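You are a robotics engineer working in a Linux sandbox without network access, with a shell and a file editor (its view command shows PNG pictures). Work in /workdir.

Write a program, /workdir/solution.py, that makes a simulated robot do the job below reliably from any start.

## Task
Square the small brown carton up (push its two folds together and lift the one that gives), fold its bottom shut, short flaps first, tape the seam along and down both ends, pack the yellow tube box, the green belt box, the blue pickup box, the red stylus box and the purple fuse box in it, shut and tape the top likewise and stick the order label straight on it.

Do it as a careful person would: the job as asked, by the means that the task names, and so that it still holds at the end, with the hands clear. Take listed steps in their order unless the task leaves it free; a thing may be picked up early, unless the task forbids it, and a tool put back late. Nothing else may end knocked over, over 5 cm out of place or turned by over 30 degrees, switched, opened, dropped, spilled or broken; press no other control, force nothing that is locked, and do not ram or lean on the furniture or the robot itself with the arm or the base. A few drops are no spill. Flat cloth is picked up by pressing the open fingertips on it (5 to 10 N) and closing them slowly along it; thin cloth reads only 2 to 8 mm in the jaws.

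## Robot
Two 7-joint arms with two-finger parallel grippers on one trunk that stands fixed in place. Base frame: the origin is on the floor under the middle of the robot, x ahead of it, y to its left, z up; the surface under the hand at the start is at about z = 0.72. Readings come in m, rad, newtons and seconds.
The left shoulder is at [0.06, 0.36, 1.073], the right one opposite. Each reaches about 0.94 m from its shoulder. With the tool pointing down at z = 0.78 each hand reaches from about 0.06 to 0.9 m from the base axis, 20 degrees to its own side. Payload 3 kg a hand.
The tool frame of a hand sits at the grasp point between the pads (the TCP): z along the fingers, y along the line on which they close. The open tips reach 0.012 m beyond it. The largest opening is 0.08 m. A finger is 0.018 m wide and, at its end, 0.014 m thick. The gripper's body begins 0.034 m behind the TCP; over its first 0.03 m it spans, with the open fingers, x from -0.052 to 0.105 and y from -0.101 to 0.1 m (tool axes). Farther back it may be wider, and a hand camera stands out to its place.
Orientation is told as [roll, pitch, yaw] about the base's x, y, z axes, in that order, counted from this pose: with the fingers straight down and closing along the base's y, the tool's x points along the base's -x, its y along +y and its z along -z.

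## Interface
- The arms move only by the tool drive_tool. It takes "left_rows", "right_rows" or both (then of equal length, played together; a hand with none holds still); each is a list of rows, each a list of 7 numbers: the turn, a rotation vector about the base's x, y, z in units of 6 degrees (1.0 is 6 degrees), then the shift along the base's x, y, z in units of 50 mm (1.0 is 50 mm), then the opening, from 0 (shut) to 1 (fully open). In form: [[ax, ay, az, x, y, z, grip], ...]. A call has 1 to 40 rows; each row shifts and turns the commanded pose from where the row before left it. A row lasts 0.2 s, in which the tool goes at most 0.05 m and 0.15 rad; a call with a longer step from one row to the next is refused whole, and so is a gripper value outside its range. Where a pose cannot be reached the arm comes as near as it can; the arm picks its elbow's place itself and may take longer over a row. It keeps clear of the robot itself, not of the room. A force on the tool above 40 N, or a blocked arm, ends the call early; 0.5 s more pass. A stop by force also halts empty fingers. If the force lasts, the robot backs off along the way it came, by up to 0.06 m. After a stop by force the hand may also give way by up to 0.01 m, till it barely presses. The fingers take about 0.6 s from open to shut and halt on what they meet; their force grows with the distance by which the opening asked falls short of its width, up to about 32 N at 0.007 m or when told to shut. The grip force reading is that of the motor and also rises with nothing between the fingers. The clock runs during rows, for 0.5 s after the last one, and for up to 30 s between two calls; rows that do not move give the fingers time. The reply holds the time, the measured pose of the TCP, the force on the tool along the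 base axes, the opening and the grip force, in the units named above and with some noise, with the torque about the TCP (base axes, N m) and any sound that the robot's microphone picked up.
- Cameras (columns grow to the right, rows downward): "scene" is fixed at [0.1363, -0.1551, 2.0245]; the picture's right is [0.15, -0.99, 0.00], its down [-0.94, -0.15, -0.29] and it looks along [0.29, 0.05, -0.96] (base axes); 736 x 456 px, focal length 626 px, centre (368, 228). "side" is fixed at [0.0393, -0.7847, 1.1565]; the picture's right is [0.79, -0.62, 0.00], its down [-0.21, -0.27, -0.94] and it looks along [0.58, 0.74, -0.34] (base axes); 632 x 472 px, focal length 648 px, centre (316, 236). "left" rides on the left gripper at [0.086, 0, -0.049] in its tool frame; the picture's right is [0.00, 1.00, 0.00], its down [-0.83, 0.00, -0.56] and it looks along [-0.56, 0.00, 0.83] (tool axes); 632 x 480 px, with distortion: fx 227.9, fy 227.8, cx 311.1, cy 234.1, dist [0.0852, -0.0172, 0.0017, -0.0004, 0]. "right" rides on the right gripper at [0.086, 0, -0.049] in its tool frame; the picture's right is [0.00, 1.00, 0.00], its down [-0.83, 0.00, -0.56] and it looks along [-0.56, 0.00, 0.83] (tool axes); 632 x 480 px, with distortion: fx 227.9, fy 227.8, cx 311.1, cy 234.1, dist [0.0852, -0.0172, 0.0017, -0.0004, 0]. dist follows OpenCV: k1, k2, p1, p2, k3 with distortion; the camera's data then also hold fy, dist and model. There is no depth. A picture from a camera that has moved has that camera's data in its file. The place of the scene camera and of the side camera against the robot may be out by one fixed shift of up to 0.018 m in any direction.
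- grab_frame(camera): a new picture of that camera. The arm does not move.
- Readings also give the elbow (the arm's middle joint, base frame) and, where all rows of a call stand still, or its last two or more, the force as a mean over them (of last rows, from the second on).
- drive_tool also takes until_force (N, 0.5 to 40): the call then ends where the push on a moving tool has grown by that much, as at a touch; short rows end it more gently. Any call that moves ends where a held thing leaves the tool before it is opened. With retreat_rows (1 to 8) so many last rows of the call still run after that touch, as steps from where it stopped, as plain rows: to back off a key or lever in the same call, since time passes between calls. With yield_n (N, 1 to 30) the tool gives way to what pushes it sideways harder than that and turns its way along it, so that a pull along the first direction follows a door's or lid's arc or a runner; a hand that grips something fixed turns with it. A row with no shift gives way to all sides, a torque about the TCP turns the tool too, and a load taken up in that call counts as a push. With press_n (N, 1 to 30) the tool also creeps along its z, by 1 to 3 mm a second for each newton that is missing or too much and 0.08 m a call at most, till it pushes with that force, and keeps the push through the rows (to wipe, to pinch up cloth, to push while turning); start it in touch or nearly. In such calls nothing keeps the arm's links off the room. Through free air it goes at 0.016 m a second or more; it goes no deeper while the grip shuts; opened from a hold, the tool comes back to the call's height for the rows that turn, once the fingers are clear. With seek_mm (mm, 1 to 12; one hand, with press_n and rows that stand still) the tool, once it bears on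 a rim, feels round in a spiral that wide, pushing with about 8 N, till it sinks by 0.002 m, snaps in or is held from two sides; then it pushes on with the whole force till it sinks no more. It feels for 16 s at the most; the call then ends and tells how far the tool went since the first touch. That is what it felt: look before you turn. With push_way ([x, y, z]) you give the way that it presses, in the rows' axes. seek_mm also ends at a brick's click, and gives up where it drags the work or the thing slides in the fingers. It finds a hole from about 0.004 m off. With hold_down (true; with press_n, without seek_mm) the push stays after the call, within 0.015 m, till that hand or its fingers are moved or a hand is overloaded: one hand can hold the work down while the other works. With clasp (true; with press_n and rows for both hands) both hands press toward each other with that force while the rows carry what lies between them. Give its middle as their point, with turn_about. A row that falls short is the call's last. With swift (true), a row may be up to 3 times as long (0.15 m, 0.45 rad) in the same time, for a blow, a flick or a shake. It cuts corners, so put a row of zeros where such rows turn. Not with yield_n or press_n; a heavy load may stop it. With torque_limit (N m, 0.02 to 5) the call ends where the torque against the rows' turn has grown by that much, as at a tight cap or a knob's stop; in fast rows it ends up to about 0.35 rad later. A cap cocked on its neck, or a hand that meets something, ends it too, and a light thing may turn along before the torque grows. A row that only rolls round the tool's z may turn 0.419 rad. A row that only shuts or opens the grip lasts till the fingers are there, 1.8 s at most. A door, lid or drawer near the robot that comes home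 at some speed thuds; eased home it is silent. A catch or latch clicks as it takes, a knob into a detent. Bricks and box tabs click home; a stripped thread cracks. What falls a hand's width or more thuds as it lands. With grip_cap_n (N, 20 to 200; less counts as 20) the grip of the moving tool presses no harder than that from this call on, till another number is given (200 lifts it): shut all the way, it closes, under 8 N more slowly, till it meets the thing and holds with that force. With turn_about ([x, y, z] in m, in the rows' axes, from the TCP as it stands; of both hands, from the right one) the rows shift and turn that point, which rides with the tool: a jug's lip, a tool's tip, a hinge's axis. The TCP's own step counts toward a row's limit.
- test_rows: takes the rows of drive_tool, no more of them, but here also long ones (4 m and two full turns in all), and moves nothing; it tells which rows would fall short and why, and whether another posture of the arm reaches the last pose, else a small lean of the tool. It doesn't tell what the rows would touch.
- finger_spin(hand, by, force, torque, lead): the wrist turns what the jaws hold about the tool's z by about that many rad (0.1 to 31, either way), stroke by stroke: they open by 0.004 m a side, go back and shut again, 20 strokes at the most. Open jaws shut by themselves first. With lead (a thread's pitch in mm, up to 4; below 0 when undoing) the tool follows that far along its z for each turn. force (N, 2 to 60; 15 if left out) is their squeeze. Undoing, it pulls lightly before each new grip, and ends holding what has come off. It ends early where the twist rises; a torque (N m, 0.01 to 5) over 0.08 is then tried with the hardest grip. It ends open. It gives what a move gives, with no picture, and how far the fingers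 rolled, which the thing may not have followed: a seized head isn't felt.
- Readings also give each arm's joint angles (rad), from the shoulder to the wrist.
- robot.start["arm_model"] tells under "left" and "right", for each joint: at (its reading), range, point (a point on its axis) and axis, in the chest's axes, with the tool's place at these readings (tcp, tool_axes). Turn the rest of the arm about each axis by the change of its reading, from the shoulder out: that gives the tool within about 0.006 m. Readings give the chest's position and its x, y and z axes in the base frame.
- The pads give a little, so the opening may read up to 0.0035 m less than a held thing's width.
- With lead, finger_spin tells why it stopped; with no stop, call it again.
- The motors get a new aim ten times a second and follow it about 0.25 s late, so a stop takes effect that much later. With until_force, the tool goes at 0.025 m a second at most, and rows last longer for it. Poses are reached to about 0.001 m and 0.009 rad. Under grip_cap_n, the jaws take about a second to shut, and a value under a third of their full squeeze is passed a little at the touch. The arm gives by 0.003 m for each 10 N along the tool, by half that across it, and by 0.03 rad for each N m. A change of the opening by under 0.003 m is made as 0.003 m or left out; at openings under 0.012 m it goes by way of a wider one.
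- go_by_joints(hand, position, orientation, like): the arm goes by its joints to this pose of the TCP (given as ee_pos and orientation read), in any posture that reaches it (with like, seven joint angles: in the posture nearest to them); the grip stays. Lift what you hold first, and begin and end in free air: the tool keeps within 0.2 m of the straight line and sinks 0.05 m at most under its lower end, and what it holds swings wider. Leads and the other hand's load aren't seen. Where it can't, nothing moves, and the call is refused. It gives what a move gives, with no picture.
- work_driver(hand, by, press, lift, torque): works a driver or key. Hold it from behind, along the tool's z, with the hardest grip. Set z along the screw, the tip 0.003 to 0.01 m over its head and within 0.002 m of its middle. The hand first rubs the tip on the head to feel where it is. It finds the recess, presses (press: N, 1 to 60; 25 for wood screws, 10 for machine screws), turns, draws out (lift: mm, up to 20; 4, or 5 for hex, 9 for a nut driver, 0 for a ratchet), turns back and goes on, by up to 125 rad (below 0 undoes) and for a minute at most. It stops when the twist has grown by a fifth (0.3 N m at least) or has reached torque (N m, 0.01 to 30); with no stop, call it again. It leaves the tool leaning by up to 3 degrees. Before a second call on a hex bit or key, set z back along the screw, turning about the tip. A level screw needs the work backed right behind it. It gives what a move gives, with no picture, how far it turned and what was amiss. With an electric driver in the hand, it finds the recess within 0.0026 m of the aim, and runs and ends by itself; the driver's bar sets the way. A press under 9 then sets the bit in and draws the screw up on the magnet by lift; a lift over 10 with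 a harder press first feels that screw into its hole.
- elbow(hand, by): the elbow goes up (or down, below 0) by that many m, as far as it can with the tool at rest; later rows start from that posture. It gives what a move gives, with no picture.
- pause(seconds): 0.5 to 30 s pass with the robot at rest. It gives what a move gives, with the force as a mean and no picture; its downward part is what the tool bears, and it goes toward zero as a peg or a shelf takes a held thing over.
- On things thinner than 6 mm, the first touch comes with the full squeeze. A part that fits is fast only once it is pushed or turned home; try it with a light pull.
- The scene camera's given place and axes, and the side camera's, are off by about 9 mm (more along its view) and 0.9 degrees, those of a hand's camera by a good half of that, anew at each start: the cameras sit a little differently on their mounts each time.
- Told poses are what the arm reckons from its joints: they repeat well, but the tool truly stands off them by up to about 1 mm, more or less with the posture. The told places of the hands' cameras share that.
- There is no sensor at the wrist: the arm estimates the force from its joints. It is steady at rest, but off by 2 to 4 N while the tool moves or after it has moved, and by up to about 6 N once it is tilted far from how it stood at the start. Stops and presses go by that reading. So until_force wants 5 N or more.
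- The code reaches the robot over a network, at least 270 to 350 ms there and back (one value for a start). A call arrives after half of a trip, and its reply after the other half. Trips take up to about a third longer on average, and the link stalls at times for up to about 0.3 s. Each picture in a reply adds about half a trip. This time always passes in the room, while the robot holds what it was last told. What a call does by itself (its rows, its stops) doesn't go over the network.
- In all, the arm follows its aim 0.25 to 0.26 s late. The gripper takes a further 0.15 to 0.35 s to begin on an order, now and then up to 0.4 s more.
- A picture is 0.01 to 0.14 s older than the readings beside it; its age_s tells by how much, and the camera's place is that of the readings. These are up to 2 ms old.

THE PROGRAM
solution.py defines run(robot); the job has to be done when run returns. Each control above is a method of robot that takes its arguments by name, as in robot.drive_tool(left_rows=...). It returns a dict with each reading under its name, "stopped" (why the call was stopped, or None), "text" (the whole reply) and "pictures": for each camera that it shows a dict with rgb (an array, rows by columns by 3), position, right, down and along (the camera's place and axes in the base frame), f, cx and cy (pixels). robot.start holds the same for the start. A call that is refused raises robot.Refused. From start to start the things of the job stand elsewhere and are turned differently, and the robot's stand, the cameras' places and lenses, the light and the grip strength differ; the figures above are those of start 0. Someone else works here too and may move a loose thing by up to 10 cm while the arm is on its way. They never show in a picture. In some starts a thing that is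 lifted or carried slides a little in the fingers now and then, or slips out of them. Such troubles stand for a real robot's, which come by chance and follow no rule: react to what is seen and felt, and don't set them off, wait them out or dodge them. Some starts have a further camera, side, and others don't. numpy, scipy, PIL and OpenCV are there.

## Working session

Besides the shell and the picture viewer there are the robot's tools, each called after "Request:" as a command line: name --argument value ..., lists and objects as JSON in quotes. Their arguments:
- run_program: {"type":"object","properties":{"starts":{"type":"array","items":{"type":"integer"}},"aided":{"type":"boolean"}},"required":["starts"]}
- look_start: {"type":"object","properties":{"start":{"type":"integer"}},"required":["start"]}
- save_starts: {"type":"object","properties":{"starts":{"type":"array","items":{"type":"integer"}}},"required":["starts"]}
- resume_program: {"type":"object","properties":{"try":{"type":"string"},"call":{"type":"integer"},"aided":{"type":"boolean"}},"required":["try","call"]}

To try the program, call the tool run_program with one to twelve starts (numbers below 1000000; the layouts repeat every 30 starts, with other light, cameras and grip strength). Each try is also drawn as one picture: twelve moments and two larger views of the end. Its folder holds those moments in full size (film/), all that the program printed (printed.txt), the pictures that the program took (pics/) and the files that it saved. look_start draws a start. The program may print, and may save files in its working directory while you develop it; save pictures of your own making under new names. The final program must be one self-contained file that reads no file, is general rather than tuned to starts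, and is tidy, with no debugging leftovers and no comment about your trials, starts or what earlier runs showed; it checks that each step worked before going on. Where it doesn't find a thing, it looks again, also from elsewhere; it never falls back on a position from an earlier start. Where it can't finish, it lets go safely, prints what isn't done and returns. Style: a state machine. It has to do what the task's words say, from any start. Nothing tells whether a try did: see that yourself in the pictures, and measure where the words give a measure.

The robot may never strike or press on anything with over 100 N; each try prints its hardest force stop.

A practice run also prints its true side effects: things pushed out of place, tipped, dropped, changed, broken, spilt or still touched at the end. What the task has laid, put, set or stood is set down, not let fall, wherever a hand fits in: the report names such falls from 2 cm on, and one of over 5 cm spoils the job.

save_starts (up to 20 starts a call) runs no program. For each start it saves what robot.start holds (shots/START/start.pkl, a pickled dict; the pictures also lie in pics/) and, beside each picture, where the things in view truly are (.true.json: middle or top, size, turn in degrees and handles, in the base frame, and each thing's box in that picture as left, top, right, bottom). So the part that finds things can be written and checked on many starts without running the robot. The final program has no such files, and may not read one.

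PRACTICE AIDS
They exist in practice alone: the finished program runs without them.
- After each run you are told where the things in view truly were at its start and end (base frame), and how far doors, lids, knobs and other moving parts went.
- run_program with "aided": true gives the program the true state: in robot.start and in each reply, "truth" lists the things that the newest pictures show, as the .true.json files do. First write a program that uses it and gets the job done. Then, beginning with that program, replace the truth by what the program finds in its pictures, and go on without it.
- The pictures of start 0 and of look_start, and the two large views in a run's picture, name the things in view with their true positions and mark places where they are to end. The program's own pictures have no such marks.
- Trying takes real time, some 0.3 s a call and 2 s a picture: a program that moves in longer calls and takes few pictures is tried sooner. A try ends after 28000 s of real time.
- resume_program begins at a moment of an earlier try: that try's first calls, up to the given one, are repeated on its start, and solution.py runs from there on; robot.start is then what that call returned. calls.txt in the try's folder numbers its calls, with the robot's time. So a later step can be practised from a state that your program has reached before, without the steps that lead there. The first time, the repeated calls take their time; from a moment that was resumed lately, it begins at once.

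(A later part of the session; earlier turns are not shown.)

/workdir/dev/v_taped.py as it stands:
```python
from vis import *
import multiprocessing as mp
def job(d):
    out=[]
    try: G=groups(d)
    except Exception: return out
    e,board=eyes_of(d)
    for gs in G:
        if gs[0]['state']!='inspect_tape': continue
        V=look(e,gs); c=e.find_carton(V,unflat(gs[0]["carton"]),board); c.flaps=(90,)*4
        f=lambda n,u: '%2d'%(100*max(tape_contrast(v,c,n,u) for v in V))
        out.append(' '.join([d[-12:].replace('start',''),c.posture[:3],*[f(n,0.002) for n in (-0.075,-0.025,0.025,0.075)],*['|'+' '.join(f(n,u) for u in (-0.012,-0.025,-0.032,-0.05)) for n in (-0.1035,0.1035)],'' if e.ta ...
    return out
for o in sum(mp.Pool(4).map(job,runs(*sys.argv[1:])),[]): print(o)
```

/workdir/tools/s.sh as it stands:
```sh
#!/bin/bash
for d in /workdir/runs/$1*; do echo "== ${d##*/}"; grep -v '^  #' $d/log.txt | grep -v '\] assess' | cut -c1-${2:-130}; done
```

Request:
run_program --starts '[2022,2026,2012,2029,2030,2033]' --aided true

```text
start 2022: the program ran to its end; ended at 730 s after 283 calls; force stops 0; side effects: none; picture: runs/094_start2022/film.png
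truly, at the start (base frame, m): small brown carton middle [0.578, 0.109, 0.732], turned -91.0 degrees; yellow tube box middle [0.73, 0.295, 0.747], turned -91.0 degrees; small brown carton inside top [0.541, 0.109, 0.801], turned -91.0 degrees; green belt box middle [0.65, 0.296, 0.741], turned -91.0 degrees; blue pickup box middle [0.566, 0.342, 0.747], turned -91.0 degrees; red stylus box middle [0.727, 0.093, 0.743], turned -122.0 degrees; purple fuse box middle [0.485, 0.297, 0.741], turned -91.0 degrees; order label middle [0.662, -0.218, 0.805], turned -91.0 degrees; small brown carton right bottom flap middle [0.502, -0.058, 0.734], turned to -0.0 degrees (shut 90.0, open 0.0); small brown carton back bottom flap middle [0.499, -0.025, 0.74], turned to 0.0 degrees (shut 90.0, open 0.0); small brown carton back wall middle [0.576, -0.026, 0.74], turned to 178.0 degrees (shut 90.0, open 0.0); packing job board middle [0.602, -0.009, 0.725], turned -91.0 degrees; small brown carton back top flap middle [0.654, -0.027, 0.74], turned to 0.0 degrees (shut 90.0, open 0.0); label feeder middle [0.7, -0.218, 0.767], turned -91.0 degrees; red tape gun middle [0.599, -0.344, 0.759], turned 179.0 degrees; small brown carton front bottom flap middle [0.5, 0.11, 0.732], turned to 0.0 degrees (shut 90.0, open 0.0)
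truly, at the end (base frame, m): small brown carton middle [0.57, -0.057, 0.775], turned -168.0 degrees; yellow tube box middle [0.599, 0.026, 0.754], turned 10.0 degrees; small brown carton inside top [0.556, 0.011, 0.738], turned -168.0 degrees; green belt box middle [0.599, 0.027, 0.782], turned 11.0 degrees; blue pickup box middle [0.495, 0.003, 0.754], turned -170.0 degrees; red stylus box middle [0.542, -0.005, 0.746], turned 101.0 degrees; purple fuse box middle [0.495, 0.004, 0.782], turned -169.0 degrees; order label middle [0.545, 0.045, 0.82], turned -79.0 degrees; small brown carton back top flap middle [0.542, 0.043, 0.818], turned to 90.3 degrees (shut 90.0, open 0.0); small brown carton front top flap middle [0.563, -0.023, 0.818], turned to 90.3 degrees (shut 90.0, open 0.0); small brown carton back wall middle [0.535, 0.077, 0.775], turned to 92.8 degrees (shut 90.0, open 0.0); small brown carton right top flap middle [0.486, -0.002, 0.814], turned to 90.0 degrees (shut 90.0, open 0.0); small brown carton left top flap middle [0.619, 0.022, 0.814], turned to 90.0 degrees (shut 90.0, open 0.0); label feeder middle [0.7, -0.218, 0.767], turned -91.0 degrees; small brown carton left wall middle [0.652, 0.031, 0.775], turned to 87.2 degrees (shut 90.0, open 0.0); small brown carton right wall middle [0.453, -0.011, 0.775], turned to 87.2 degrees (shut 90.0, open 0.0)
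truly, parts that move: small brown carton right bottom flap turns from 90 (shut) to 0 (open) degrees: -0 at the start, -0 to 90.3 on the way, 89.7 at the end; small brown carton back bottom flap turns from 90 (shut) to 0 (open) degrees: 0 at the start, -1.5 to 90.3 on the way, 90 at the end; small brown carton back wall turns from 90 (shut) to 0 (open) degrees: 178 at the start, 54.9 to 178 on the way, 92.8 at the end; small brown carton back top flap turns from 90 (shut) to 0 (open) degrees: 0 at the start, -100.7 to 90.3 on the way, 90.3 at the end; small brown carton front bottom flap turns from 90 (shut) to 0 (open) degrees: 0 at the start, 0 to 90.4 on the way, 90 at the end; small brown carton left bottom flap turns from 90 (shut) to 0 (open) degrees: 0 at the start, 0 to 90.2 on the way, 89.7 at the end; small brown carton left wall turns from 90 (shut) to 0 (open) degrees: 2 at the start, 2 to 125.1 on the way, 87.2 at the end; small brown carton left top flap turns from 90 (shut) to 0 (open) degrees: 0 at the start, 0 to 90 on the way, 90 at the end
In 'pack': the yellow tube box is not between the fingers
The carton is packed, taped and labelled.

start 2026: the program ran to its end; ended at 655 s after 254 calls; force stops 0; side effects: none; picture: runs/094_start2026/film.png
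truly, at the start (base frame, m): small brown carton middle [0.585, 0.118, 0.732], turned -90.0 degrees; yellow tube box middle [0.735, 0.305, 0.747], turned -90.0 degrees; small brown carton inside top [0.548, 0.117, 0.801], turned -90.0 degrees; green belt box middle [0.813, 0.267, 0.736], turned -33.0 degrees; blue pickup box middle [0.455, 0.404, 0.743], turned 2.0 degrees; red stylus box middle [0.57, 0.27, 0.743], turned -90.0 degrees; purple fuse box middle [0.518, 0.29, 0.741], turned 93.0 degrees; order label middle [0.673, -0.208, 0.805], turned -90.0 degrees; small brown carton back top flap middle [0.663, -0.017, 0.74], turned to 0.0 degrees (shut 90.0, open 0.0); small brown carton back wall middle [0.585, -0.017, 0.74], turned to 178.0 degrees (shut 90.0, open 0.0); packing job board middle [0.61, 0.0, 0.725], turned -90.0 degrees; carton leaflet middle [0.883, 0.0, 0.853], turned -90.0 degrees; label feeder middle [0.711, -0.208, 0.767], turned -90.0 degrees; small brown carton back bottom flap middle [0.507, -0.017, 0.74], turned to 0.0 degrees (shut 90.0, open 0.0); small brown carton right bottom flap middle [0.511, -0.05, 0.734], turned to -0.0 degrees (shut 90.0, open 0.0); small brown carton front top flap middle [0.663, 0.118, 0.732], turned to 0.0 degrees (shut 90.0, open 0.0)
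truly, at the end (base frame, m): small brown carton middle [0.571, -0.049, 0.775], turned -170.0 degrees; yellow tube box middle [0.604, 0.034, 0.754], turned 9.0 degrees; small brown carton inside top [0.56, 0.019, 0.738], turned -170.0 degrees; green belt box middle [0.603, 0.034, 0.782], turned 9.0 degrees; blue pickup box middle [0.499, 0.014, 0.754], turned -80.0 degrees; red stylus box middle [0.545, 0.005, 0.746], turned -81.0 degrees; purple fuse box middle [0.498, 0.014, 0.782], turned 9.0 degrees; order label middle [0.554, 0.056, 0.82], turned -81.0 degrees; small brown carton back top flap middle [0.547, 0.053, 0.818], turned to 90.3 degrees (shut 90.0, open 0.0); small brown carton front top flap middle [0.566, -0.015, 0.818], turned to 90.3 degrees (shut 90.0, open 0.0); small brown carton back wall middle [0.542, 0.087, 0.775], turned to 92.8 degrees (shut 90.0, open 0.0); small brown carton right top flap middle [0.49, 0.009, 0.814], turned to 90.0 degrees (shut 90.0, open 0.0); small brown carton left top flap middle [0.623, 0.029, 0.814], turned to 89.9 degrees (shut 90.0, open 0.0); label feeder middle [0.711, -0.208, 0.767], turned -90.0 degrees; small brown carton left wall middle [0.657, 0.036, 0.775], turned to 87.2 degrees (shut 90.0, open 0.0); small brown carton right wall middle [0.456, 0.002, 0.775], turned to 87.2 degrees (shut 90.0, open 0.0)
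truly, parts that move: small brown carton back top flap turns from 90 (shut) to 0 (open) degrees: 0 at the start, -101 to 90.3 on the way, 90.3 at the end; small brown carton back wall turns from 90 (shut) to 0 (open) degrees: 178 at the start, 62.9 to 178 on the way, 92.8 at the end; small brown carton back bottom flap turns from 90 (shut) to 0 (open) degrees: 0 at the start, -1.5 to 90.3 on the way, 90 at the end; small brown carton right bottom flap turns from 90 (shut) to 0 (open) degrees: -0 at the start, -0 to 90.5 on the way, 89.7 at the end; small brown carton front top flap turns from 90 (shut) to 0 (open) degrees: 0 at the start, -100.3 to 90.4 on the way, 90.3 at the end; small brown carton left bottom flap turns from 90 (shut) to 0 (open) degrees: 0 at the start, 0 to 90.7 on the way, 89.7 at the end; small brown carton front bottom flap turns from 90 (shut) to 0 (open) degrees: 0 at the start, 0 to 90.4 on the way, 90 at the end; small brown carton left wall turns from 90 (shut) to 0 (open) degrees: 2 at the start, 2 to 117.1 on the way, 87.2 at the end
The carton is packed, taped and labelled.

start 2012: the program ran to its end; ended at 669 s after 256 calls; force stops 0; side effects: none; picture: runs/094_start2012/film.png
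truly, at the start (base frame, m): small brown carton middle [0.635, 0.068, 0.732], turned -90.0 degrees; yellow tube box middle [0.785, 0.255, 0.747], turned -90.0 degrees; small brown carton inside top [0.598, 0.067, 0.801], turned -90.0 degrees; green belt box middle [0.705, 0.255, 0.741], turned -90.0 degrees; blue pickup box middle [0.698, 0.353, 0.744], turned -65.0 degrees; red stylus box middle [0.774, 0.062, 0.743], turned -176.0 degrees; purple fuse box middle [0.539, 0.242, 0.741], turned -132.0 degrees; order label middle [0.723, -0.258, 0.805], turned -90.0 degrees; label feeder middle [0.761, -0.258, 0.767], turned -90.0 degrees; small brown carton right wall middle [0.635, -0.1, 0.734], turned to 2.0 degrees (shut 90.0, open 0.0); small brown carton back wall middle [0.635, -0.067, 0.74], turned to 178.0 degrees (shut 90.0, open 0.0); small brown carton right top flap middle [0.709, -0.1, 0.734], turned to -0.0 degrees (shut 90.0, open 0.0); small brown carton back top flap middle [0.713, -0.067, 0.74], turned to 0.0 degrees (shut 90.0, open 0.0); small brown carton right bottom flap middle [0.561, -0.1, 0.734], turned to -0.0 degrees (shut 90.0, open 0.0); small brown carton back bottom flap middle [0.557, -0.067, 0.74], turned to 0.0 degrees (shut 90.0, open 0.0); packing job board middle [0.66, -0.05, 0.725], turned -90.0 degrees
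truly, at the end (base frame, m): small brown carton middle [0.608, -0.098, 0.775], turned -180.0 degrees; yellow tube box middle [0.653, -0.022, 0.754], turned 1.0 degrees; small brown carton inside top [0.608, -0.029, 0.738], turned -180.0 degrees; green belt box middle [0.652, -0.021, 0.782], turned 0.0 degrees; blue pickup box middle [0.546, -0.026, 0.754], turned -180.0 degrees; red stylus box middle [0.592, -0.043, 0.746], turned -90.0 degrees; purple fuse box middle [0.548, -0.026, 0.782], turned -180.0 degrees; order label middle [0.602, 0.008, 0.82], turned -89.0 degrees; small brown carton front top flap middle [0.608, -0.063, 0.818], turned to 90.3 degrees (shut 90.0, open 0.0); small brown carton back top flap middle [0.601, 0.006, 0.818], turned to 90.3 degrees (shut 90.0, open 0.0); small brown carton back wall middle [0.601, 0.041, 0.775], turned to 92.8 degrees (shut 90.0, open 0.0); small brown carton left top flap middle [0.672, -0.03, 0.814], turned to 90.0 degrees (shut 90.0, open 0.0); small brown carton right top flap middle [0.537, -0.028, 0.814], turned to 90.0 degrees (shut 90.0, open 0.0); small brown carton left wall middle [0.706, -0.028, 0.775], turned to 87.2 degrees (shut 90.0, open 0.0); small brown carton right wall middle [0.503, -0.029, 0.775], turned to 87.2 degrees (shut 90.0, open 0.0); label feeder middle [0.761, -0.258, 0.767], turned -90.0 degrees
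truly, parts that move: small brown carton right wall turns from 90 (shut) to 0 (open) degrees: 2 at the start, 2 to 124.5 on the way, 87.2 at the end; small brown carton back wall turns from 90 (shut) to 0 (open) degrees: 178 at the start, 55.5 to 178 on the way, 92.8 at the end; small brown carton right top flap turns from 90 (shut) to 0 (open) degrees: -0 at the start, -0 to 90 on the way, 90 at the end; small brown carton back top flap turns from 90 (shut) to 0 (open) degrees: 0 at the start, -100.2 to 90.4 on the way, 90.3 at the end; small brown carton right bottom flap turns from 90 (shut) to 0 (open) degrees: -0 at the start, -0 to 90 on the way, 89.7 at the end; small brown carton back bottom flap turns from 90 (shut) to 0 (open) degrees: 0 at the start, -1.5 to 90.4 on the way, 90 at the end; small brown carton left bottom flap turns from 90 (shut) to 0 (open) degrees: 0 at the start, 0 to 90.1 on the way, 89.7 at the end; small brown carton front bottom flap turns from 90 (shut) to 0 (open) degrees: 0 at the start, 0 to 90.4 on the way, 90 at the end
The carton is packed, taped and labelled.

start 2029: the program ran to its end; ended at 783 s after 304 calls; force stops 0; side effects: none; picture: runs/094_start2029/film.png
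truly, at the start (base frame, m): small brown carton middle [0.485, 0.068, 0.732], turned -90.0 degrees; yellow tube box middle [0.635, 0.255, 0.747], turned -90.0 degrees; small brown carton inside top [0.448, 0.067, 0.801], turned -90.0 degrees; green belt box middle [0.716, 0.251, 0.731], turned 174.0 degrees; blue pickup box middle [0.39, 0.348, 0.745], turned 95.0 degrees; red stylus box middle [0.64, -0.009, 0.743], turned 28.0 degrees; purple fuse box middle [0.383, 0.217, 0.741], turned 101.0 degrees; order label middle [0.573, -0.258, 0.805], turned -90.0 degrees; small brown carton back wall middle [0.485, -0.067, 0.74], turned to 178.0 degrees (shut 90.0, open 0.0); small brown carton left wall middle [0.485, 0.1, 0.738], turned to 2.0 degrees (shut 90.0, open 0.0); small brown carton left bottom flap middle [0.411, 0.1, 0.738], turned to 0.0 degrees (shut 90.0, open 0.0); small brown carton back bottom flap middle [0.407, -0.067, 0.74], turned to 0.0 degrees (shut 90.0, open 0.0); small brown carton back top flap middle [0.563, -0.067, 0.74], turned to 0.0 degrees (shut 90.0, open 0.0); packing job board middle [0.51, -0.05, 0.725], turned -90.0 degrees; small brown carton right bottom flap middle [0.411, -0.1, 0.734], turned to -0.0 degrees (shut 90.0, open 0.0); small brown carton left top flap middle [0.559, 0.1, 0.738], turned to 0.0 degrees (shut 90.0, open 0.0)
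truly, at the end (base frame, m): small brown carton middle [0.495, -0.029, 0.775], turned -150.0 degrees; yellow tube box middle [0.497, 0.059, 0.754], turned 30.0 degrees; small brown carton inside top [0.46, 0.031, 0.738], turned -150.0 degrees; green belt box middle [0.496, 0.059, 0.782], turned -150.0 degrees; blue pickup box middle [0.406, 0.002, 0.754], turned 29.0 degrees; red stylus box middle [0.452, 0.011, 0.746], turned 119.0 degrees; purple fuse box middle [0.408, 0.004, 0.782], turned 29.0 degrees; order label middle [0.44, 0.06, 0.82], turned -60.0 degrees; small brown carton front top flap middle [0.478, 0.001, 0.818], turned to 90.3 degrees (shut 90.0, open 0.0); small brown carton back top flap middle [0.437, 0.058, 0.818], turned to 90.3 degrees (shut 90.0, open 0.0); small brown carton back wall middle [0.42, 0.087, 0.775], turned to 92.9 degrees (shut 90.0, open 0.0); small brown carton left top flap middle [0.517, 0.062, 0.814], turned to 90.0 degrees (shut 90.0, open 0.0); small brown carton right top flap middle [0.398, -0.003, 0.814], turned to 90.0 degrees (shut 90.0, open 0.0); packing job board middle [0.51, -0.05, 0.725], turned -90.0 degrees; small brown carton left wall middle [0.546, 0.08, 0.775], turned to 87.1 degrees (shut 90.0, open 0.0); small brown carton right wall middle [0.369, -0.022, 0.775], turned to 87.2 degrees (shut 90.0, open 0.0)
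truly, parts that move: small brown carton back wall turns from 90 (shut) to 0 (open) degrees: 178 at the start, 55.6 to 178 on the way, 92.9 at the end; small brown carton left wall turns from 90 (shut) to 0 (open) degrees: 2 at the start, 2 to 124.4 on the way, 87.1 at the end; small brown carton left bottom flap turns from 90 (shut) to 0 (open) degrees: 0 at the start, 0 to 90.2 on the way, 89.7 at the end; small brown carton back bottom flap turns from 90 (shut) to 0 (open) degrees: 0 at the start, -1.5 to 90.4 on the way, 90 at the end; small brown carton back top flap turns from 90 (shut) to 0 (open) degrees: 0 at the start, -101.1 to 90.3 on the way, 90.3 at the end; small brown carton right bottom flap turns from 90 (shut) to 0 (open) degrees: -0 at the start, -0 to 90 on the way, 89.7 at the end; small brown carton left top flap turns from 90 (shut) to 0 (open) degrees: 0 at the start, 0 to 90.3 on the way, 90 at the end; small brown carton front bottom flap turns from 90 (shut) to 0 (open) degrees: 0 at the start, 0 to 90.4 on the way, 90 at the end
In 'pack': stopped in row 4 (left hand): the held thing left the tool; the commanded pose is now the measured one
The carton is packed, taped and labelled.

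start 2030: the program ran to its end; ended at 684 s after 251 calls; force stops 0; side effects: none; picture: runs/094_start2030/film.png
truly, at the start (base frame, m): small brown carton middle [0.485, 0.118, 0.732], turned -90.0 degrees; yellow tube box middle [0.635, 0.305, 0.747], turned -90.0 degrees; small brown carton inside top [0.448, 0.117, 0.801], turned -90.0 degrees; green belt box middle [0.555, 0.305, 0.741], turned -90.0 degrees; blue pickup box middle [0.47, 0.35, 0.747], turned -90.0 degrees; red stylus box middle [0.47, 0.27, 0.743], turned -90.0 degrees; purple fuse box middle [0.39, 0.305, 0.741], turned -90.0 degrees; order label middle [0.573, -0.208, 0.805], turned -90.0 degrees; small brown carton back wall middle [0.485, -0.017, 0.74], turned to 178.0 degrees (shut 90.0, open 0.0); small brown carton back bottom flap middle [0.407, -0.017, 0.74], turned to 0.0 degrees (shut 90.0, open 0.0); small brown carton back top flap middle [0.563, -0.017, 0.74], turned to 0.0 degrees (shut 90.0, open 0.0); packing job board middle [0.51, 0.0, 0.725], turned -90.0 degrees; small brown carton left wall middle [0.485, 0.15, 0.738], turned to 2.0 degrees (shut 90.0, open 0.0); small brown carton front bottom flap middle [0.407, 0.118, 0.732], turned to 0.0 degrees (shut 90.0, open 0.0); small brown carton front top flap middle [0.563, 0.118, 0.732], turned to 0.0 degrees (shut 90.0, open 0.0); small brown carton left bottom flap middle [0.411, 0.15, 0.738], turned to 0.0 degrees (shut 90.0, open 0.0)
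truly, at the end (base frame, m): small brown carton middle [0.491, -0.03, 0.775], turned -149.0 degrees; yellow tube box middle [0.49, 0.057, 0.754], turned 31.0 degrees; small brown carton inside top [0.456, 0.03, 0.738], turned -149.0 degrees; green belt box middle [0.49, 0.057, 0.782], turned 31.0 degrees; blue pickup box middle [0.401, 0.0, 0.754], turned -151.0 degrees; red stylus box middle [0.449, 0.007, 0.746], turned 120.0 degrees; purple fuse box middle [0.402, 0.001, 0.782], turned -150.0 degrees; order label middle [0.435, 0.06, 0.82], turned -60.0 degrees; small brown carton back top flap middle [0.432, 0.057, 0.818], turned to 90.3 degrees (shut 90.0, open 0.0); small brown carton front top flap middle [0.473, 0.0, 0.818], turned to 90.3 degrees (shut 90.0, open 0.0); small brown carton back wall middle [0.415, 0.086, 0.775], turned to 92.9 degrees (shut 90.0, open 0.0); small brown carton right top flap middle [0.394, -0.005, 0.814], turned to 90.0 degrees (shut 90.0, open 0.0); small brown carton left top flap middle [0.512, 0.061, 0.814], turned to 90.0 degrees (shut 90.0, open 0.0); label feeder middle [0.611, -0.208, 0.767], turned -90.0 degrees; small brown carton left wall middle [0.54, 0.08, 0.775], turned to 87.1 degrees (shut 90.0, open 0.0); small brown carton right wall middle [0.365, -0.023, 0.775], turned to 87.1 degrees (shut 90.0, open 0.0)
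truly, parts that move: small brown carton back wall turns from 90 (shut) to 0 (open) degrees: 178 at the start, 55.2 to 178 on the way, 92.9 at the end; small brown carton back bottom flap turns from 90 (shut) to 0 (open) degrees: 0 at the start, -1.5 to 90.4 on the way, 90 at the end; small brown carton back top flap turns from 90 (shut) to 0 (open) degrees: 0 at the start, -100.8 to 90.3 on the way, 90.3 at the end; small brown carton left wall turns from 90 (shut) to 0 (open) degrees: 2 at the start, 2 to 124.8 on the way, 87.1 at the end; small brown carton front bottom flap turns from 90 (shut) to 0 (open) degrees: 0 at the start, 0 to 90.4 on the way, 90.1 at the end; small brown carton front top flap turns from 90 (shut) to 0 (open) degrees: 0 at the start, -100.1 to 90.4 on the way, 90.3 at the end; small brown carton left bottom flap turns from 90 (shut) to 0 (open) degrees: 0 at the start, 0 to 90 on the way, 89.7 at the end; small brown carton left top flap turns from 90 (shut) to 0 (open) degrees: 0 at the start, 0 to 90.2 on the way, 90 at the end
The carton is packed, taped and labelled.

start 2033: the program ran to its end; ended at 697 s after 250 calls; force stops 0; side effects: none; picture: runs/094_start2033/film.png
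truly, at the start (base frame, m): small brown carton middle [0.435, 0.018, 0.732], turned -90.0 degrees; yellow tube box middle [0.585, 0.205, 0.747], turned -90.0 degrees; small brown carton inside top [0.398, 0.017, 0.801], turned -90.0 degrees; green belt box middle [0.505, 0.205, 0.741], turned -90.0 degrees; blue pickup box middle [0.325, 0.288, 0.747], turned 151.0 degrees; red stylus box middle [0.42, 0.17, 0.743], turned -90.0 degrees; purple fuse box middle [0.34, 0.205, 0.741], turned -90.0 degrees; order label middle [0.523, -0.308, 0.805], turned -90.0 degrees; carton leaflet middle [0.733, -0.1, 0.853], turned -90.0 degrees; label feeder middle [0.561, -0.308, 0.767], turned -90.0 degrees; small brown carton back top flap middle [0.513, -0.117, 0.74], turned to 0.0 degrees (shut 90.0, open 0.0); small brown carton back wall middle [0.435, -0.117, 0.74], turned to 178.0 degrees (shut 90.0, open 0.0); packing job board middle [0.46, -0.1, 0.725], turned -90.0 degrees; small brown carton front top flap middle [0.513, 0.018, 0.732], turned to 0.0 degrees (shut 90.0, open 0.0); small brown carton back bottom flap middle [0.357, -0.117, 0.74], turned to 0.0 degrees (shut 90.0, open 0.0); small brown carton left top flap middle [0.509, 0.05, 0.738], turned to 0.0 degrees (shut 90.0, open 0.0)
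truly, at the end (base frame, m): small brown carton middle [0.437, -0.075, 0.775], turned -144.0 degrees; yellow tube box middle [0.429, 0.015, 0.754], turned 36.0 degrees; small brown carton inside top [0.396, -0.019, 0.738], turned -144.0 degrees; green belt box middle [0.428, 0.016, 0.782], turned 36.0 degrees; blue pickup box middle [0.341, -0.054, 0.754], turned 36.0 degrees; red stylus box middle [0.388, -0.039, 0.746], turned 125.0 degrees; purple fuse box middle [0.344, -0.052, 0.782], turned -145.0 degrees; order label middle [0.373, 0.009, 0.82], turned -54.0 degrees; small brown carton front top flap middle [0.417, -0.047, 0.818], turned to 90.3 degrees (shut 90.0, open 0.0); small brown carton back top flap middle [0.37, 0.005, 0.818], turned to 90.3 degrees (shut 90.0, open 0.0); small brown carton back wall middle [0.35, 0.033, 0.775], turned to 92.9 degrees (shut 90.0, open 0.0); small brown carton left top flap middle [0.449, 0.018, 0.814], turned to 90.0 degrees (shut 90.0, open 0.0); small brown carton right top flap middle [0.338, -0.06, 0.814], turned to 90.0 degrees (shut 90.0, open 0.0); packing job board middle [0.46, -0.1, 0.725], turned -90.0 degrees; small brown carton right wall middle [0.311, -0.081, 0.775], turned to 87.1 degrees (shut 90.0, open 0.0); small brown carton left wall middle [0.476, 0.039, 0.775], turned to 87.1 degrees (shut 90.0, open 0.0)
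truly, parts that move: small brown carton back top flap turns from 90 (shut) to 0 (open) degrees: 0 at the start, -101.7 to 90.3 on the way, 90.3 at the end; small brown carton back wall turns from 90 (shut) to 0 (open) degrees: 178 at the start, 55.3 to 178 on the way, 92.9 at the end; small brown carton front top flap turns from 90 (shut) to 0 (open) degrees: 0 at the start, -100.6 to 90.4 on the way, 90.3 at the end; small brown carton back bottom flap turns from 90 (shut) to 0 (open) degrees: 0 at the start, -1.5 to 90.3 on the way, 90 at the end; small brown carton left top flap turns from 90 (shut) to 0 (open) degrees: 0 at the start, 0 to 90.6 on the way, 90 at the end; small brown carton left wall turns from 90 (shut) to 0 (open) degrees: 2 at the start, 2 to 124.7 on the way, 87.1 at the end; small brown carton left bottom flap turns from 90 (shut) to 0 (open) degrees: 0 at the start, 0 to 91 on the way, 89.7 at the end; small brown carton front bottom flap turns from 90 (shut) to 0 (open) degrees: 0 at the start, 0 to 90.4 on the way, 90.1 at the end
The carton is packed, taped and labelled.
```

```bash
cd /workdir; export OMP_NUM_THREADS=1; tools/s.sh 094 110 | grep -v -E '^\s*\[.*\] (survey|clear|square|stand|fold|inspect|tape|stow|tip|set_up|spread|pack|label|press)' | head -40; cd dev; python3 v_taped.py 094 2>&1 | tail -20
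```

```text
== 094_start2012
  see find_box [0.63, 0.75, 0.85, 0.74, 0.54, 0.54, 0.54, 0.63] 4s ('yellow', [78.6, 25.8, 74.7], 'yaw90', 'ti
  see find_box [0.68, 0.77, 0.69, 0.68, 0.41, 0.45, 0.39, 0.31] 9s ('green ', [70.5, 25.8, 74.1], 'yaw90', 'ti
  see find_box [0.96] 1s ('blue p', [69.7, 35.5, 74.3], 'yaw117', 'tilt15', 'h0.034', [-1.3, 2.4, -0.6], -65.0
  see find_box [0.96] 1s ('red st', [77.4, 6.4, 74.3], 'yaw95', 'tilt0', 'h0.026', [0.5, 1.6, 0.0], -176.0, 0)
  see find_box [0.87, 0.91] 1s ('purple', [53.8, 24.3, 74.1], 'yaw48', 'tilt0', 'h0.022', [-1.0, 1.0, 0.0], -1
  see find_box [0.92] 0s ('red st', [77.4, 6.4, 74.3], 'yaw95', 'tilt0', 'h0.026', [0.1, 1.5, 0.0], -176.0, 0)
  see find_carton [0.9] 0s ('lying', 'lying', [0.6, 0.9], [0.3, -0.2], [0, 0, 0, 0], [0, 0, 0, 0])
  see find_carton [0.79] 0s ('lying', 'lying', [0.6, -0.1], [0.8, 0.6], [0, 0, 0, 0], [0, 0, 0, 0])
  see find_carton [0.79] 1s ('inverted', 'inverted', [-0.7, 0.1], [0.1, -0.2], [1, 1, -2, 5], [0, 0, 0, 0])
  see find_carton [0.74] 1s ('inverted', 'inverted', [-0.8, 1.3], [-0.3, -0.7], [62, 62, -1, 5], [59, 62, -1, 
  see find_carton [0.81] 1s ('inverted', 'inverted', [0.7, 3.3], [0.7, 0.7], [90, 90, 90, 90], [90, 90, 90, 90
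  see find_gun [0.96, 0.97] 0s ([690.4, -368.9, 774.0], [-0.0, 0.0, 0.2])
  see find_gun_sli [1.0] 0s [-1.0, -0.0, -0.1]
  see find_carton [0.64] 1s ('inverted', 'inverted', [1.3, 0.6], [-0.1, 1.2], [90, 90, 90, 90], [90, 90, 90, 9
  see taped [0.41, 0.42, 0.39, 0.39, 0.09, 0.09, 0.09, 0.09, 0.23, 0.2, 0.23, 0.2] 0s True
  see find_gun [0.97, 0.97] 0s ([689.4, -364.8, 774.0], [-0.0, -0.0, 0.5])
  see find_carton [0.78] 1s ('upright', 'upright', [1.3, 0.6], [0.2, 1.1], [1, 1, 3, -2], [0, 0, 0, 0])
  see find_carton [0.77] 1s ('upright', 'upright', [0.9, 0.6], [0.5, 0.2], [1, 1, -84, -83], [0, 0, -82, -83])
  see find_box [0.98] 0s ('yellow', [78.7, 25.5, 74.7], 'yaw90', 'tilt0', 'h0.034', [1.6, -0.2, 0.0], -90.0, 0
  see find_carton [0.75] 0s ('upright', 'upright', [-0.3, 0.3], [0.2, -0.1], [1, 2, -80, -83], [0, 0, -82, -83
  see shows_inside [] 0s True
  see find_box [0.96] 0s ('green ', [70.7, 25.5, 74.1], 'yaw90', 'tilt0', 'h0.022', [1.8, -0.4, 0.0], -90.0, 0
  see find_carton [0.71] 0s ('upright', 'upright', [-2.0, 0.4], [0.2, -1.0], [3, 1, -80, -83], [0, 0, -82, -83
  see shows_inside [] 0s True
  see find_box [0.97] 0s ('blue p', [69.9, 35.4, 74.4], 'yaw114', 'tilt14', 'h0.034', [0.5, 1.2, -0.5], -66.0,
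  see find_carton [0.76] 0s ('upright', 'upright', [-0.7, 0.3], [0.1, -0.3], [1, 1, -83, -82], [0, 0, -82, -83
  see shows_inside [] 0s True
  see find_box [0.9] 0s ('red st', [77.1, 41.4, 73.3], 'yaw-0', 'tilt0', 'h0.026', [-0.6, 1.9, 0.0], 90.0, 0)
  see find_carton [0.8] 0s ('upright', 'upright', [0.1, 0.2], [0.2, -0.0], [1, 2, -83, -82], [0, 0, -82, -83])
  see shows_inside [] 0s True
  see find_box [0.62, 0.97] 0s ('purple', [54.0, 24.2, 74.1], 'yaw48', 'tilt0', 'h0.022', [0.5, -0.4, 0.0], -1
  see find_carton [0.79] 0s ('upright', 'upright', [1.3, 0.3], [0.1, 0.7], [0, 3, -83, -82], [0, 0, -82, -83])
  see shows_inside [] 0s True
  see find_carton [0.81] 1s ('upright', 'upright', [1.3, 0.8], [0.4, 0.3], [0, 1, -84, -83], [0, 0, -82, -83])
  see find_carton [0.86] 1s ('upright', 'upright', [1.2, 0.8], [0.2, -0.8], [58, 58, -84, -84], [58, 59, -82, 
  see find_carton [0.93] 1s ('upright', 'upright', [-1.4, 0.3], [0.7, -0.6], [90, 90, 90, 90], [90, 90, 90, 90
  see find_gun [0.96, 0.97] 0s ([689.4, -365.0, 774.0], [-0.0, 0.0, 0.5])
  see find_gun_sli [1.0] 0s [-1.3, -0.0, -0.0]
  see find_carton [0.68] 1s ('upright', 'upright', [0.5, -0.0], [1.0, 1.1], [90, 90, 90, 90], [90, 90, 90, 90]
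94_2012 inv 40 42 38 38 | 8  8  8  8 |22 19 19 18 
94_2012 upr 37 41 39 39 |12 11 17 26 |27 26 26 24 
94_2022 inv 44 47 40 37 |10  9  9  8 |22 20 20 19 
94_2022 upr 41 45 41 37 |13 12 19 20 |27 25 24 22 
94_2026 inv 42 43 40 35 |11 10  9  9 |19 18 17 16 
94_2026 upr 40 43 42 38 |12 10 16 17 |20 19 18 16 
94_2029 inv 50 46 40 32 | 8  8  7  7 |27 27 25  1 
94_2029 upr 46 44 41 34 |18 15 18 17 |32 28 29 21 
94_2030 inv 45 45 40 33 | 7  8  7  8 |28 26 24 22 
94_2030 upr 46 43 40 34 |18 17 20 19 |33 29 29 26 
94_2033 inv 44 41 37 31 | 8  7  7  8 |30 27 27 24 
94_2033 upr 44 41 35 25 |18 18 20 18 |31 30 28 25 
```

```bash
cd /workdir; cat src/00_head.py src/10_arms.py src/20_things.py
```

```text
"""Erect, pack, tape and label a small carton with two arms.

The job is a state machine. After each action both hand cameras look at the carton, a model of it
is fitted to the pictures, and what is seen decides the next state. Lengths are in metres, angles
in degrees, and places in the robot's base frame unless told otherwise.
"""
import functools
import itertools
import math
from collections import Counter
from contextlib import suppress
from dataclasses import dataclass, replace
from operator import itemgetter

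import cv2
import numpy as np
from scipy.spatial.transform import Rotation

HANDS = ("left", "right")
X, Y, Z = np.eye(3)
TABLE_TOP, BOARD_TOP = 0.72, 0.73
FIRST = itemgetter(0)


# ------------------------------------------------------------------------------------ geometry

def vec(*values):
    return np.array(values, float)


def unit(v):
    return v / np.linalg.norm(v)


def sincos(angle):
    return math.sin(math.radians(angle)), math.cos(math.radians(angle))


def azimuth(angle):
    """The level unit vector at this angle from the base's x axis."""
    s, c = sincos(angle)
    return vec(c, s, 0)


def bearing(v):
    """The angle of a vector about the vertical."""
    return math.degrees(math.atan2(v[1], v[0]))


def wrap(angle, period=360):
    return (angle + period / 2) % period - period / 2


def turn(rotvec):
    """The matrix of a rotation vector in radians."""
    return cv2.Rodrigues(np.asarray(rotvec, float))[0]


def rot(axis, angle):
    return turn(unit(axis) * math.radians(angle))


def rotvec(R):
    return Rotation.from_matrix(R).as_rotvec()


def frame(z, x):
    """Right-handed axes with this z, and with x as near as can be to the one given."""
    z = unit(z)
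    x = unit(x - z * (x @ z))
    return np.column_stack([x, np.cross(z, x), z])


def ramp(value, low, high):
    return np.clip((value - low) / (high - low), 0, 1)


CORNERS = np.array(list(itertools.product((-1, 1), repeat=3)), float)


@functools.lru_cache(maxsize=None)
def cuboid_edges(size):
    """Spots along the edges of a cuboid, each with its tangent and the normals of its two faces."""
    spots = []
    for k, s, t in itertools.product(range(3), (-1, 1), (-1, 1)):
        along, first, second = np.roll(np.eye(3), -k, axis=0) * vec(1, s, t)[:, None]
        count = min(40, int(size[k] / 0.005))
        spots += [((first + second + along * share) * size / 2, along, first, second)
                  for share in np.linspace(-1, 1, count + 2)[1:-1]]
    return np.array(spots)


@dataclass
class Block:
    """A cuboid, or just a frame: middle, axes (as columns) and edge lengths."""
    p: np.ndarray
    R: np.ndarray
    size: np.ndarray = None

    def point(self, x, y, z):
        return self.p + self.R @ vec(x, y, z)

    def part(self, middle, size):
        return Block(self.point(*middle), self.R, vec(*size))

    def corners(self):
        return self.p + (CORNERS * self.size / 2) @ self.R.T

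    def edges(self):
        spots = cuboid_edges(tuple(self.size)) @ self.R.T
        spots[:, 0] += self.p
        return spots

    def distance(self, points):
        """Distance of each point from the surface, negative inside."""
        d = np.abs((points - self.p) @ self.R) - self.size / 2
        return np.linalg.norm(np.maximum(d, 0), axis=-1) + np.minimum(d.max(axis=-1), 0)

    def entry(self, eye, points):
        """Where rays from an eye enter the block: 1 at their points, infinite if they miss it."""
        start, way = (eye - self.p) @ self.R, (points - eye) @ self.R + 1e-12
        near, far = (-self.size / 2 - start) / way, (self.size / 2 - start) / way
        enter, leave = np.minimum(near, far).max(axis=-1), np.maximum(near, far).min(axis=-1)
        return np.where((0 < enter) & (enter < leave), enter, np.inf)


class Disc(Block):
    """A flat round face in its frame's x-y plane, as wide as its block."""

    def edges(self):
        spokes = [azimuth(angle) for angle in range(0, 360, 6)]
        spots = np.array([(out * self.size[0] / 2, np.cross(Z, out), Z + out / 99, out / 99 - Z)
                          for out in spokes]) @ self.R.T
        spots[:, 0] += self.p
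        return spots

    def entry(self, eye, points):
        return np.full(len(points), np.inf)


# ---------------------------------------------------------------------------------------- arms

OPEN, SHUT = 0.08, 0.0
FAST, SLOW, GENTLE = 0.24, 0.1, 0.02    # tool speeds in m/s
LIGHT_GRIP, TAPING_GRIP, FULL_GRIP = 20, 30, 200    # limits of the squeeze in newtons
FINGER_TIP = 0.012                      # beyond the grasp point
FINGER_EDGE = 0.009                     # half a finger's width
ROW_TIME, ROW_TURN, ROWS_PER_CALL = 0.2, 0.145, 40
PLAIN_POSTURE = [0.0, 0.0, 0.0, 2.2, 0.0, 0.9, 0.0]
ELBOW_AHEAD = [1.2, 0.6, 0.2, 2.1, -1.6, 1.3, 0.8]      # for the left hand pointing forward


class Trouble(Exception):
    """A step did not go as it should."""


class OutOfReach(Trouble):
    """An arm could not follow its path."""


@dataclass
class Pose:
    """An aim for one hand, the speed to it, and the time to stay there."""
    p: np.ndarray
    R: np.ndarray
    opening: float = None
    speed: float = FAST
    wait: float = 0.0

    def __add__(self, shift):
        return replace(self, p=self.p + shift)

    def __sub__(self, shift):
        return replace(self, p=self.p - shift)

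    def but(self, **changes):
        return replace(self, **changes)

    def back(self, distance):
        """The pose drawn back along the fingers."""
        return self - self.R[:, 2] * distance

    def at_height(self, z):
        return self + Z * (z - self.p[2])


def tip(point, R, opening=None, x=0.0, y=0.0, **how):
    """The pose that puts the spot (x, y) of the fingertips' plane on a point."""
    return Pose(point - R @ vec(x, y, FINGER_TIP), R, opening, **how)


def downward(camera_side, lean=0):
    """Axes of a hand that points down and leans toward the side on which its camera is."""
    s, c = sincos(lean)
    return frame(-Z * c - camera_side * s, camera_side)


def heading(hand, R):
    """The turn of a hand about the vertical, counted the way its wrist can go."""
    middle = -60 if hand == "left" else 60
    return middle + wrap(bearing(-R[:, 0]) - middle)


class Arms:
    """Drives the hands through lists of poses and keeps the latest readings."""

    def __init__(self, robot):
        self.robot = robot
        self.reading = dict(robot.start)
        self.aim = {}
        self.heard = ""         # the sounds during the last move
        for hand in HANDS:
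            self.aim[hand] = self.pose(hand).but(opening=self.width(hand))

    def pose(self, hand):
        R = Rotation.from_euler("xyz", self.reading[hand + "_orientation"]).as_matrix()
        return Pose(vec(*self.reading[hand + "_ee_pos"]), R @ downward(-X))

    def width(self, hand):
        return self.reading[hand + "_gripper_width"]

    def holds(self, hand):
        """Whether a hand that was told to shut has something between its fingers."""
        return self.aim[hand].opening == SHUT and self.width(hand) > 0.0015

    def settle(self, *hands):
        """Count the next rows from the measured pose; only for hands that touch nothing."""
        for hand in hands:
            self.aim[hand] = self.pose(hand).but(opening=self.aim[hand].opening)

    def move(self, left=None, right=None, **options):
        """Play the paths side by side; None in a path keeps that hand where it is.

        Returns True if a touch asked for by until_force ended the move.
        """
        paths = {hand: path for hand, path in zip(HANDS, (left, right)) if path}
        rows, goal = self._rows(paths)
        self.heard = ""
        for first in range(0, len(rows[next(iter(paths))]), ROWS_PER_CALL):
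            last = first + ROWS_PER_CALL
            part = {hand + "_rows": rows[hand][first:last] for hand in paths}
            reply = self._call(self.robot.drive_tool, **part, **options)
            missed = "out of reach" in reply["text"] and any(
                np.linalg.norm(self.aim[hand].p + np.sum(rows[hand][:last], axis=0)[3:6] * 0.05
                               - self.pose(hand).p) > 0.008 for hand in paths)
            if reply["stopped"] or missed:
                for hand in paths:
                    squeezing = self.reading[hand + "_grasp_force"] > 5
                    self.aim[hand].opening = SHUT if squeezing else self.width(hand)
                self.settle(*paths)
                if "until_force" in options and "as was asked" in str(reply["stopped"]):
                    return True
                raise Trouble(reply["stopped"]) if reply["stopped"] else OutOfReach(
                    "a pose was out of reach")
        self.aim.update(goal)
        return False

    def travel(self, left=None, right=None, elbow_swing=0.35):
        """Take empty hands through free air, and leave their arms in a plain posture."""
        poses = {hand: pose for hand, pose in zip(HANDS, (left, right)) if pose}
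        with suppress(OutOfReach):
            self.move(**{hand: [pose] for hand, pose in poses.items()})
        for hand, pose in poses.items():
            joints = self.reading[hand + "_joint angles"]
            wound = abs(joints[2]) > elbow_swing or abs(joints[4]) > 1.5 or joints[5] < 0.1
            if wound or np.linalg.norm(self.pose(hand).p - pose.p) > 0.01:
                try:
                    self.unwind(hand, pose)
                except OutOfReach:      # too cramped here: do it in the open space at the side
                    aside = vec(0.5, 0.4 if hand == "left" else -0.4, 1.1)
                    with suppress(OutOfReach):
                        self.move(**{hand: [Pose(aside, self.aim[hand].R)]})
                    self.unwind(hand, Pose(aside, downward(-X)))
                    self.move(**{hand: [pose]})
        self.settle(*poses)

    def hold_down(self, force):
        """Let the left hand press down on what it touches, till it is moved again."""
        self.move([self.aim["left"].but(wait=0.8)], press_n=force, push_way=[0, 0, -1], hold_down=True)

    def reaches(self, hand, path):
        """Whether the hand can follow a path from where it is."""
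        rows = self._rows({hand: path})[0][hand][:ROWS_PER_CALL]
        try:
            return "every row is in reach" in self.robot.test_rows(**{hand + "_rows": rows})["text"]
        except self.robot.Refused:
            return False

    def unwind(self, hand, pose, like=PLAIN_POSTURE):
        """Go through free air to a pose, with the joints as near as can be to given angles."""
        angles = Rotation.from_matrix(pose.R @ downward(-X).T).as_euler("xyz")
        reply = self._call(self.robot.go_by_joints, hand=hand, position=pose.p.tolist(),
                           orientation=angles.tolist(), like=like)
        self.settle(hand)
        if reply["stopped"]:
            raise Trouble(reply["stopped"])

    def lift_elbow(self, hand, height):
        """Swing an elbow up to a height, as far as it goes, while the hand stays where it is."""
        by = height - self.reading[hand + "_elbow"][2]
        if by > 0.03:
            with suppress(OutOfReach):
                self._call(self.robot.elbow, hand=hand, by=by)

    def _call(self, control, **arguments):
        try:
            reply = control(**arguments)
        except self.robot.Refused as refusal:
            raise OutOfReach(f"a move was refused: {refusal}") from refusal
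        self.reading.update(reply)
        self.heard += "".join(line for line in reply["text"].splitlines() if line.startswith("heard"))
        return reply

    def _rows(self, paths):
        """The rows for some paths, and the aims at which they end."""
        now = {hand: self.aim[hand] for hand in paths}
        rows = {hand: [] for hand in paths}
        for goals in itertools.zip_longest(*paths.values()):
            legs = {hand: Leg(hand, now[hand], goal or now[hand].but(wait=0))
                    for hand, goal in zip(paths, goals)}
            count = max(leg.count for leg in legs.values())
            still = round(max(leg.goal.wait for leg in legs.values()) / ROW_TIME)
            for hand, leg in legs.items():
                rows[hand] += leg.rows(count, still)
                now[hand] = leg.goal.but(speed=FAST, wait=0)
        return rows, now


class Leg:
    """The straight way of one hand from a pose to the next."""

    def __init__(self, hand, start, goal):
        self.start = start
        self.goal = goal if goal.opening is not None else goal.but(opening=start.opening)
        self.shift = goal.p - start.p
        self.swing = np.zeros(3)
        if max(start.R[2, 2], goal.R[2, 2]) < -0.7:
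            swing = heading(hand, goal.R) - heading(hand, start.R)
            if abs(swing) > 120:        # the shortest turn may be one that the wrist cannot make
                self.swing = Z * math.radians(swing)
        self.rest = rotvec(turn(-self.swing) @ goal.R @ start.R.T)
        angle = np.linalg.norm(self.swing + self.rest)
        self.count = max(1, math.ceil(np.linalg.norm(self.shift) / (goal.speed * ROW_TIME) - 1e-6),
                         math.ceil(angle / ROW_TURN))

    def rows(self, count, still):
        grip = float(np.clip(self.goal.opening / OPEN, 0, 1))
        turned = [turn(self.swing * f) @ turn(self.rest * f) for f in np.linspace(0, 1, count + 1)]
        shift = (self.shift / count / 0.05).tolist()
        rows = [(np.degrees(rotvec(b @ a.T)) / 6).round(9).tolist() + shift + [grip]
                for a, b in zip(turned, turned[1:])]
        return rows + [[0.0] * 6 + [grip]] * still


# -------------------------------------------------------------------------------------- things

LENGTH, WIDTH, HEIGHT = 0.2, 0.135, 0.086   # of the carton, between its creases
CARD, FLAP = 0.0035, 0.068
LONG_HINGE, SHORT_HINGE = 0.069, 0.102      # the flaps' hinges, from the carton's middle
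SHORT_DROP = 0.004                          # the short flaps hinge lower than the long ones
FOLDED = 70                                 # a flap that is seen beyond this angle is shut
ALL_SHUT = (90, 90, 90, 90)

# How the carton's own axes (across the seam, along it, toward the end in work) lie at yaw 0.
POSTURES = {"lying": rot(Y, -90), "inverted": np.eye(3), "on end": rot(X, -90),
            "upright": np.eye(3)}


@dataclass
class Carton:
    """The carton as last seen. Flat, it is a lying carton with a skew of nearly 90 degrees.

    The flaps are those of the end in work, in the order near, far, left, right: 0 is straight
    up, 90 shut and -90 spread outward.
    """
    posture: str
    x: float
    y: float
    yaw: float
    skew: float = 0.0
    flaps: tuple = (0.0, 0.0, 0.0, 0.0)

    @property
    def R(self):
        return rot(Z, self.yaw) @ POSTURES[self.posture]

    @property
    def middle(self):
        above_board = {"lying": CARD + WIDTH / 2 * sincos(self.skew)[1],
                       "inverted": FLAP + HEIGHT / 2 + 0.0005,
                       "on end": LENGTH / 2 + CARD + 0.0005,
                       "upright": HEIGHT / 2 + 0.002}[self.posture]
        return vec(self.x, self.y, BOARD_TOP + above_board)

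    @property
    def left(self):
        return azimuth(self.yaw + (90 if self.posture == "lying" else 0))

    @property
    def near(self):
        return np.cross(Z, self.left)

    @property
    def rim(self):
        """Height of the long flaps' hinges while the carton stands."""
        return self.middle[2] + HEIGHT / 2

    def point(self, left=0.0, near=0.0, up=0.0):
        """A point counted from the middle of the rim."""
        return vec(self.x, self.y, self.rim + up) + self.left * left + self.near * near

    def panels(self):
        """Walls and flaps, as blocks."""
        s, c = sincos(self.skew)
        slant, middle, R = vec(c, -s, 0), self.middle, self.R
        below = 0.0 if self.posture in ("lying", "inverted") else 90.0
        blocks = []
        for k, angle in enumerate(self.flaps):
            side = 1 - 2 * (k % 2)
            if k < 2:
                crease, outward = Y * LENGTH / 2, np.cross(Z, slant)
                span, half_height = WIDTH, HEIGHT / 2 - SHORT_DROP
            else:
                crease, outward, span, half_height = slant * WIDTH / 2, X, LENGTH, HEIGHT / 2
            outward = outward * side
            wall, along = crease * side + outward * CARD / 2, np.cross(Z, outward)
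            blocks.append(Block(middle + R @ wall, R @ frame(Z, along),
                                vec(span + CARD, CARD, 2 * half_height)))
            for end, bend in ((1, angle), (-1, below)):
                s, c = sincos(bend)
                way = Z * end * c - outward * s
                centre = wall + Z * end * half_height + way * FLAP / 2
                blocks.append(Block(middle + R @ centre, R @ frame(way, along),
                                    vec(span - CARD, CARD, FLAP)))
        return blocks


@dataclass
class Item:
    """A box to pack and its place in the carton."""
    colour: tuple       # its hue, how far off that may be, and the least saturation
    size: tuple         # along the seam, across it and upward when packed
    near: float         # its middle, along the seam
    left: float         # and across it
    base: float = 0.0   # height of the box that it lies on

    def lies_flat(self, box):
        return abs(box.size[2] - self.size[2]) < 0.002


RED = (7, 16, 0.45)
ITEMS = {
    "yellow tube box": Item((83, 11, 0.6), (0.085, 0.034, 0.034), -0.050, 0.008),
    "green belt box": Item((141, 16, 0.44), (0.075, 0.045, 0.022), -0.050, 0.008, base=0.034),
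    "blue pickup box": Item((232, 30, 0.22), (0.048, 0.048, 0.034), 0.057, 0.004),
    "red stylus box": Item(RED, (0.030, 0.036, 0.026), 0.012, -0.012),
    "purple fuse box": Item((302, 24, 0.22), (0.055, 0.030, 0.022), 0.057, 0.004, base=0.034),
}
GUN_HEIGHT = 0.044      # of the tape gun's own frame, just above its handle, where it lies
HUB = vec(-0.065, -0.026, 0.01)             # in that frame
ROLL_CORE = vec(0.0637, -0.027, -0.0145)    # in the tool's axes while the right hand holds the gun
ROLLER = vec(0.17, 0.0345, 0.01)            # the middle of its axle, likewise
LABEL_SIZE = vec(0.09, 0.06, 0.0004)
BOARD_SIZE = vec(0.33, 0.78, BOARD_TOP - TABLE_TOP)


def gun_parts(gun):
    """The red hub and handle of the tape gun, given its frame."""
    return [Disc(gun.point(*HUB), gun.R, vec(0.0714, 0.0714, 0)),
            gun.part((0.063, 0.0005, -0.014), (0.122, 0.021, 0.024))]


def furniture(board):
    """The fixed things that a hand has to keep off, given the frame of the board's top."""
    return [Block(board.point(0, 0, -0.005), board.R, BOARD_SIZE),
            Block(board.point(0.2, 0, -0.03), board.R, vec(0.84, 1.3, 0.04)),            # table
            Block(board.point(0.101, -0.208, 0.0375), board.R, vec(0.118, 0.12, 0.075)),  # feeder
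            Block(board.point(0.275, 0, 0.121), board.R @ rot(Y, 35), vec(0.012, 0.42, 0.32))]
```

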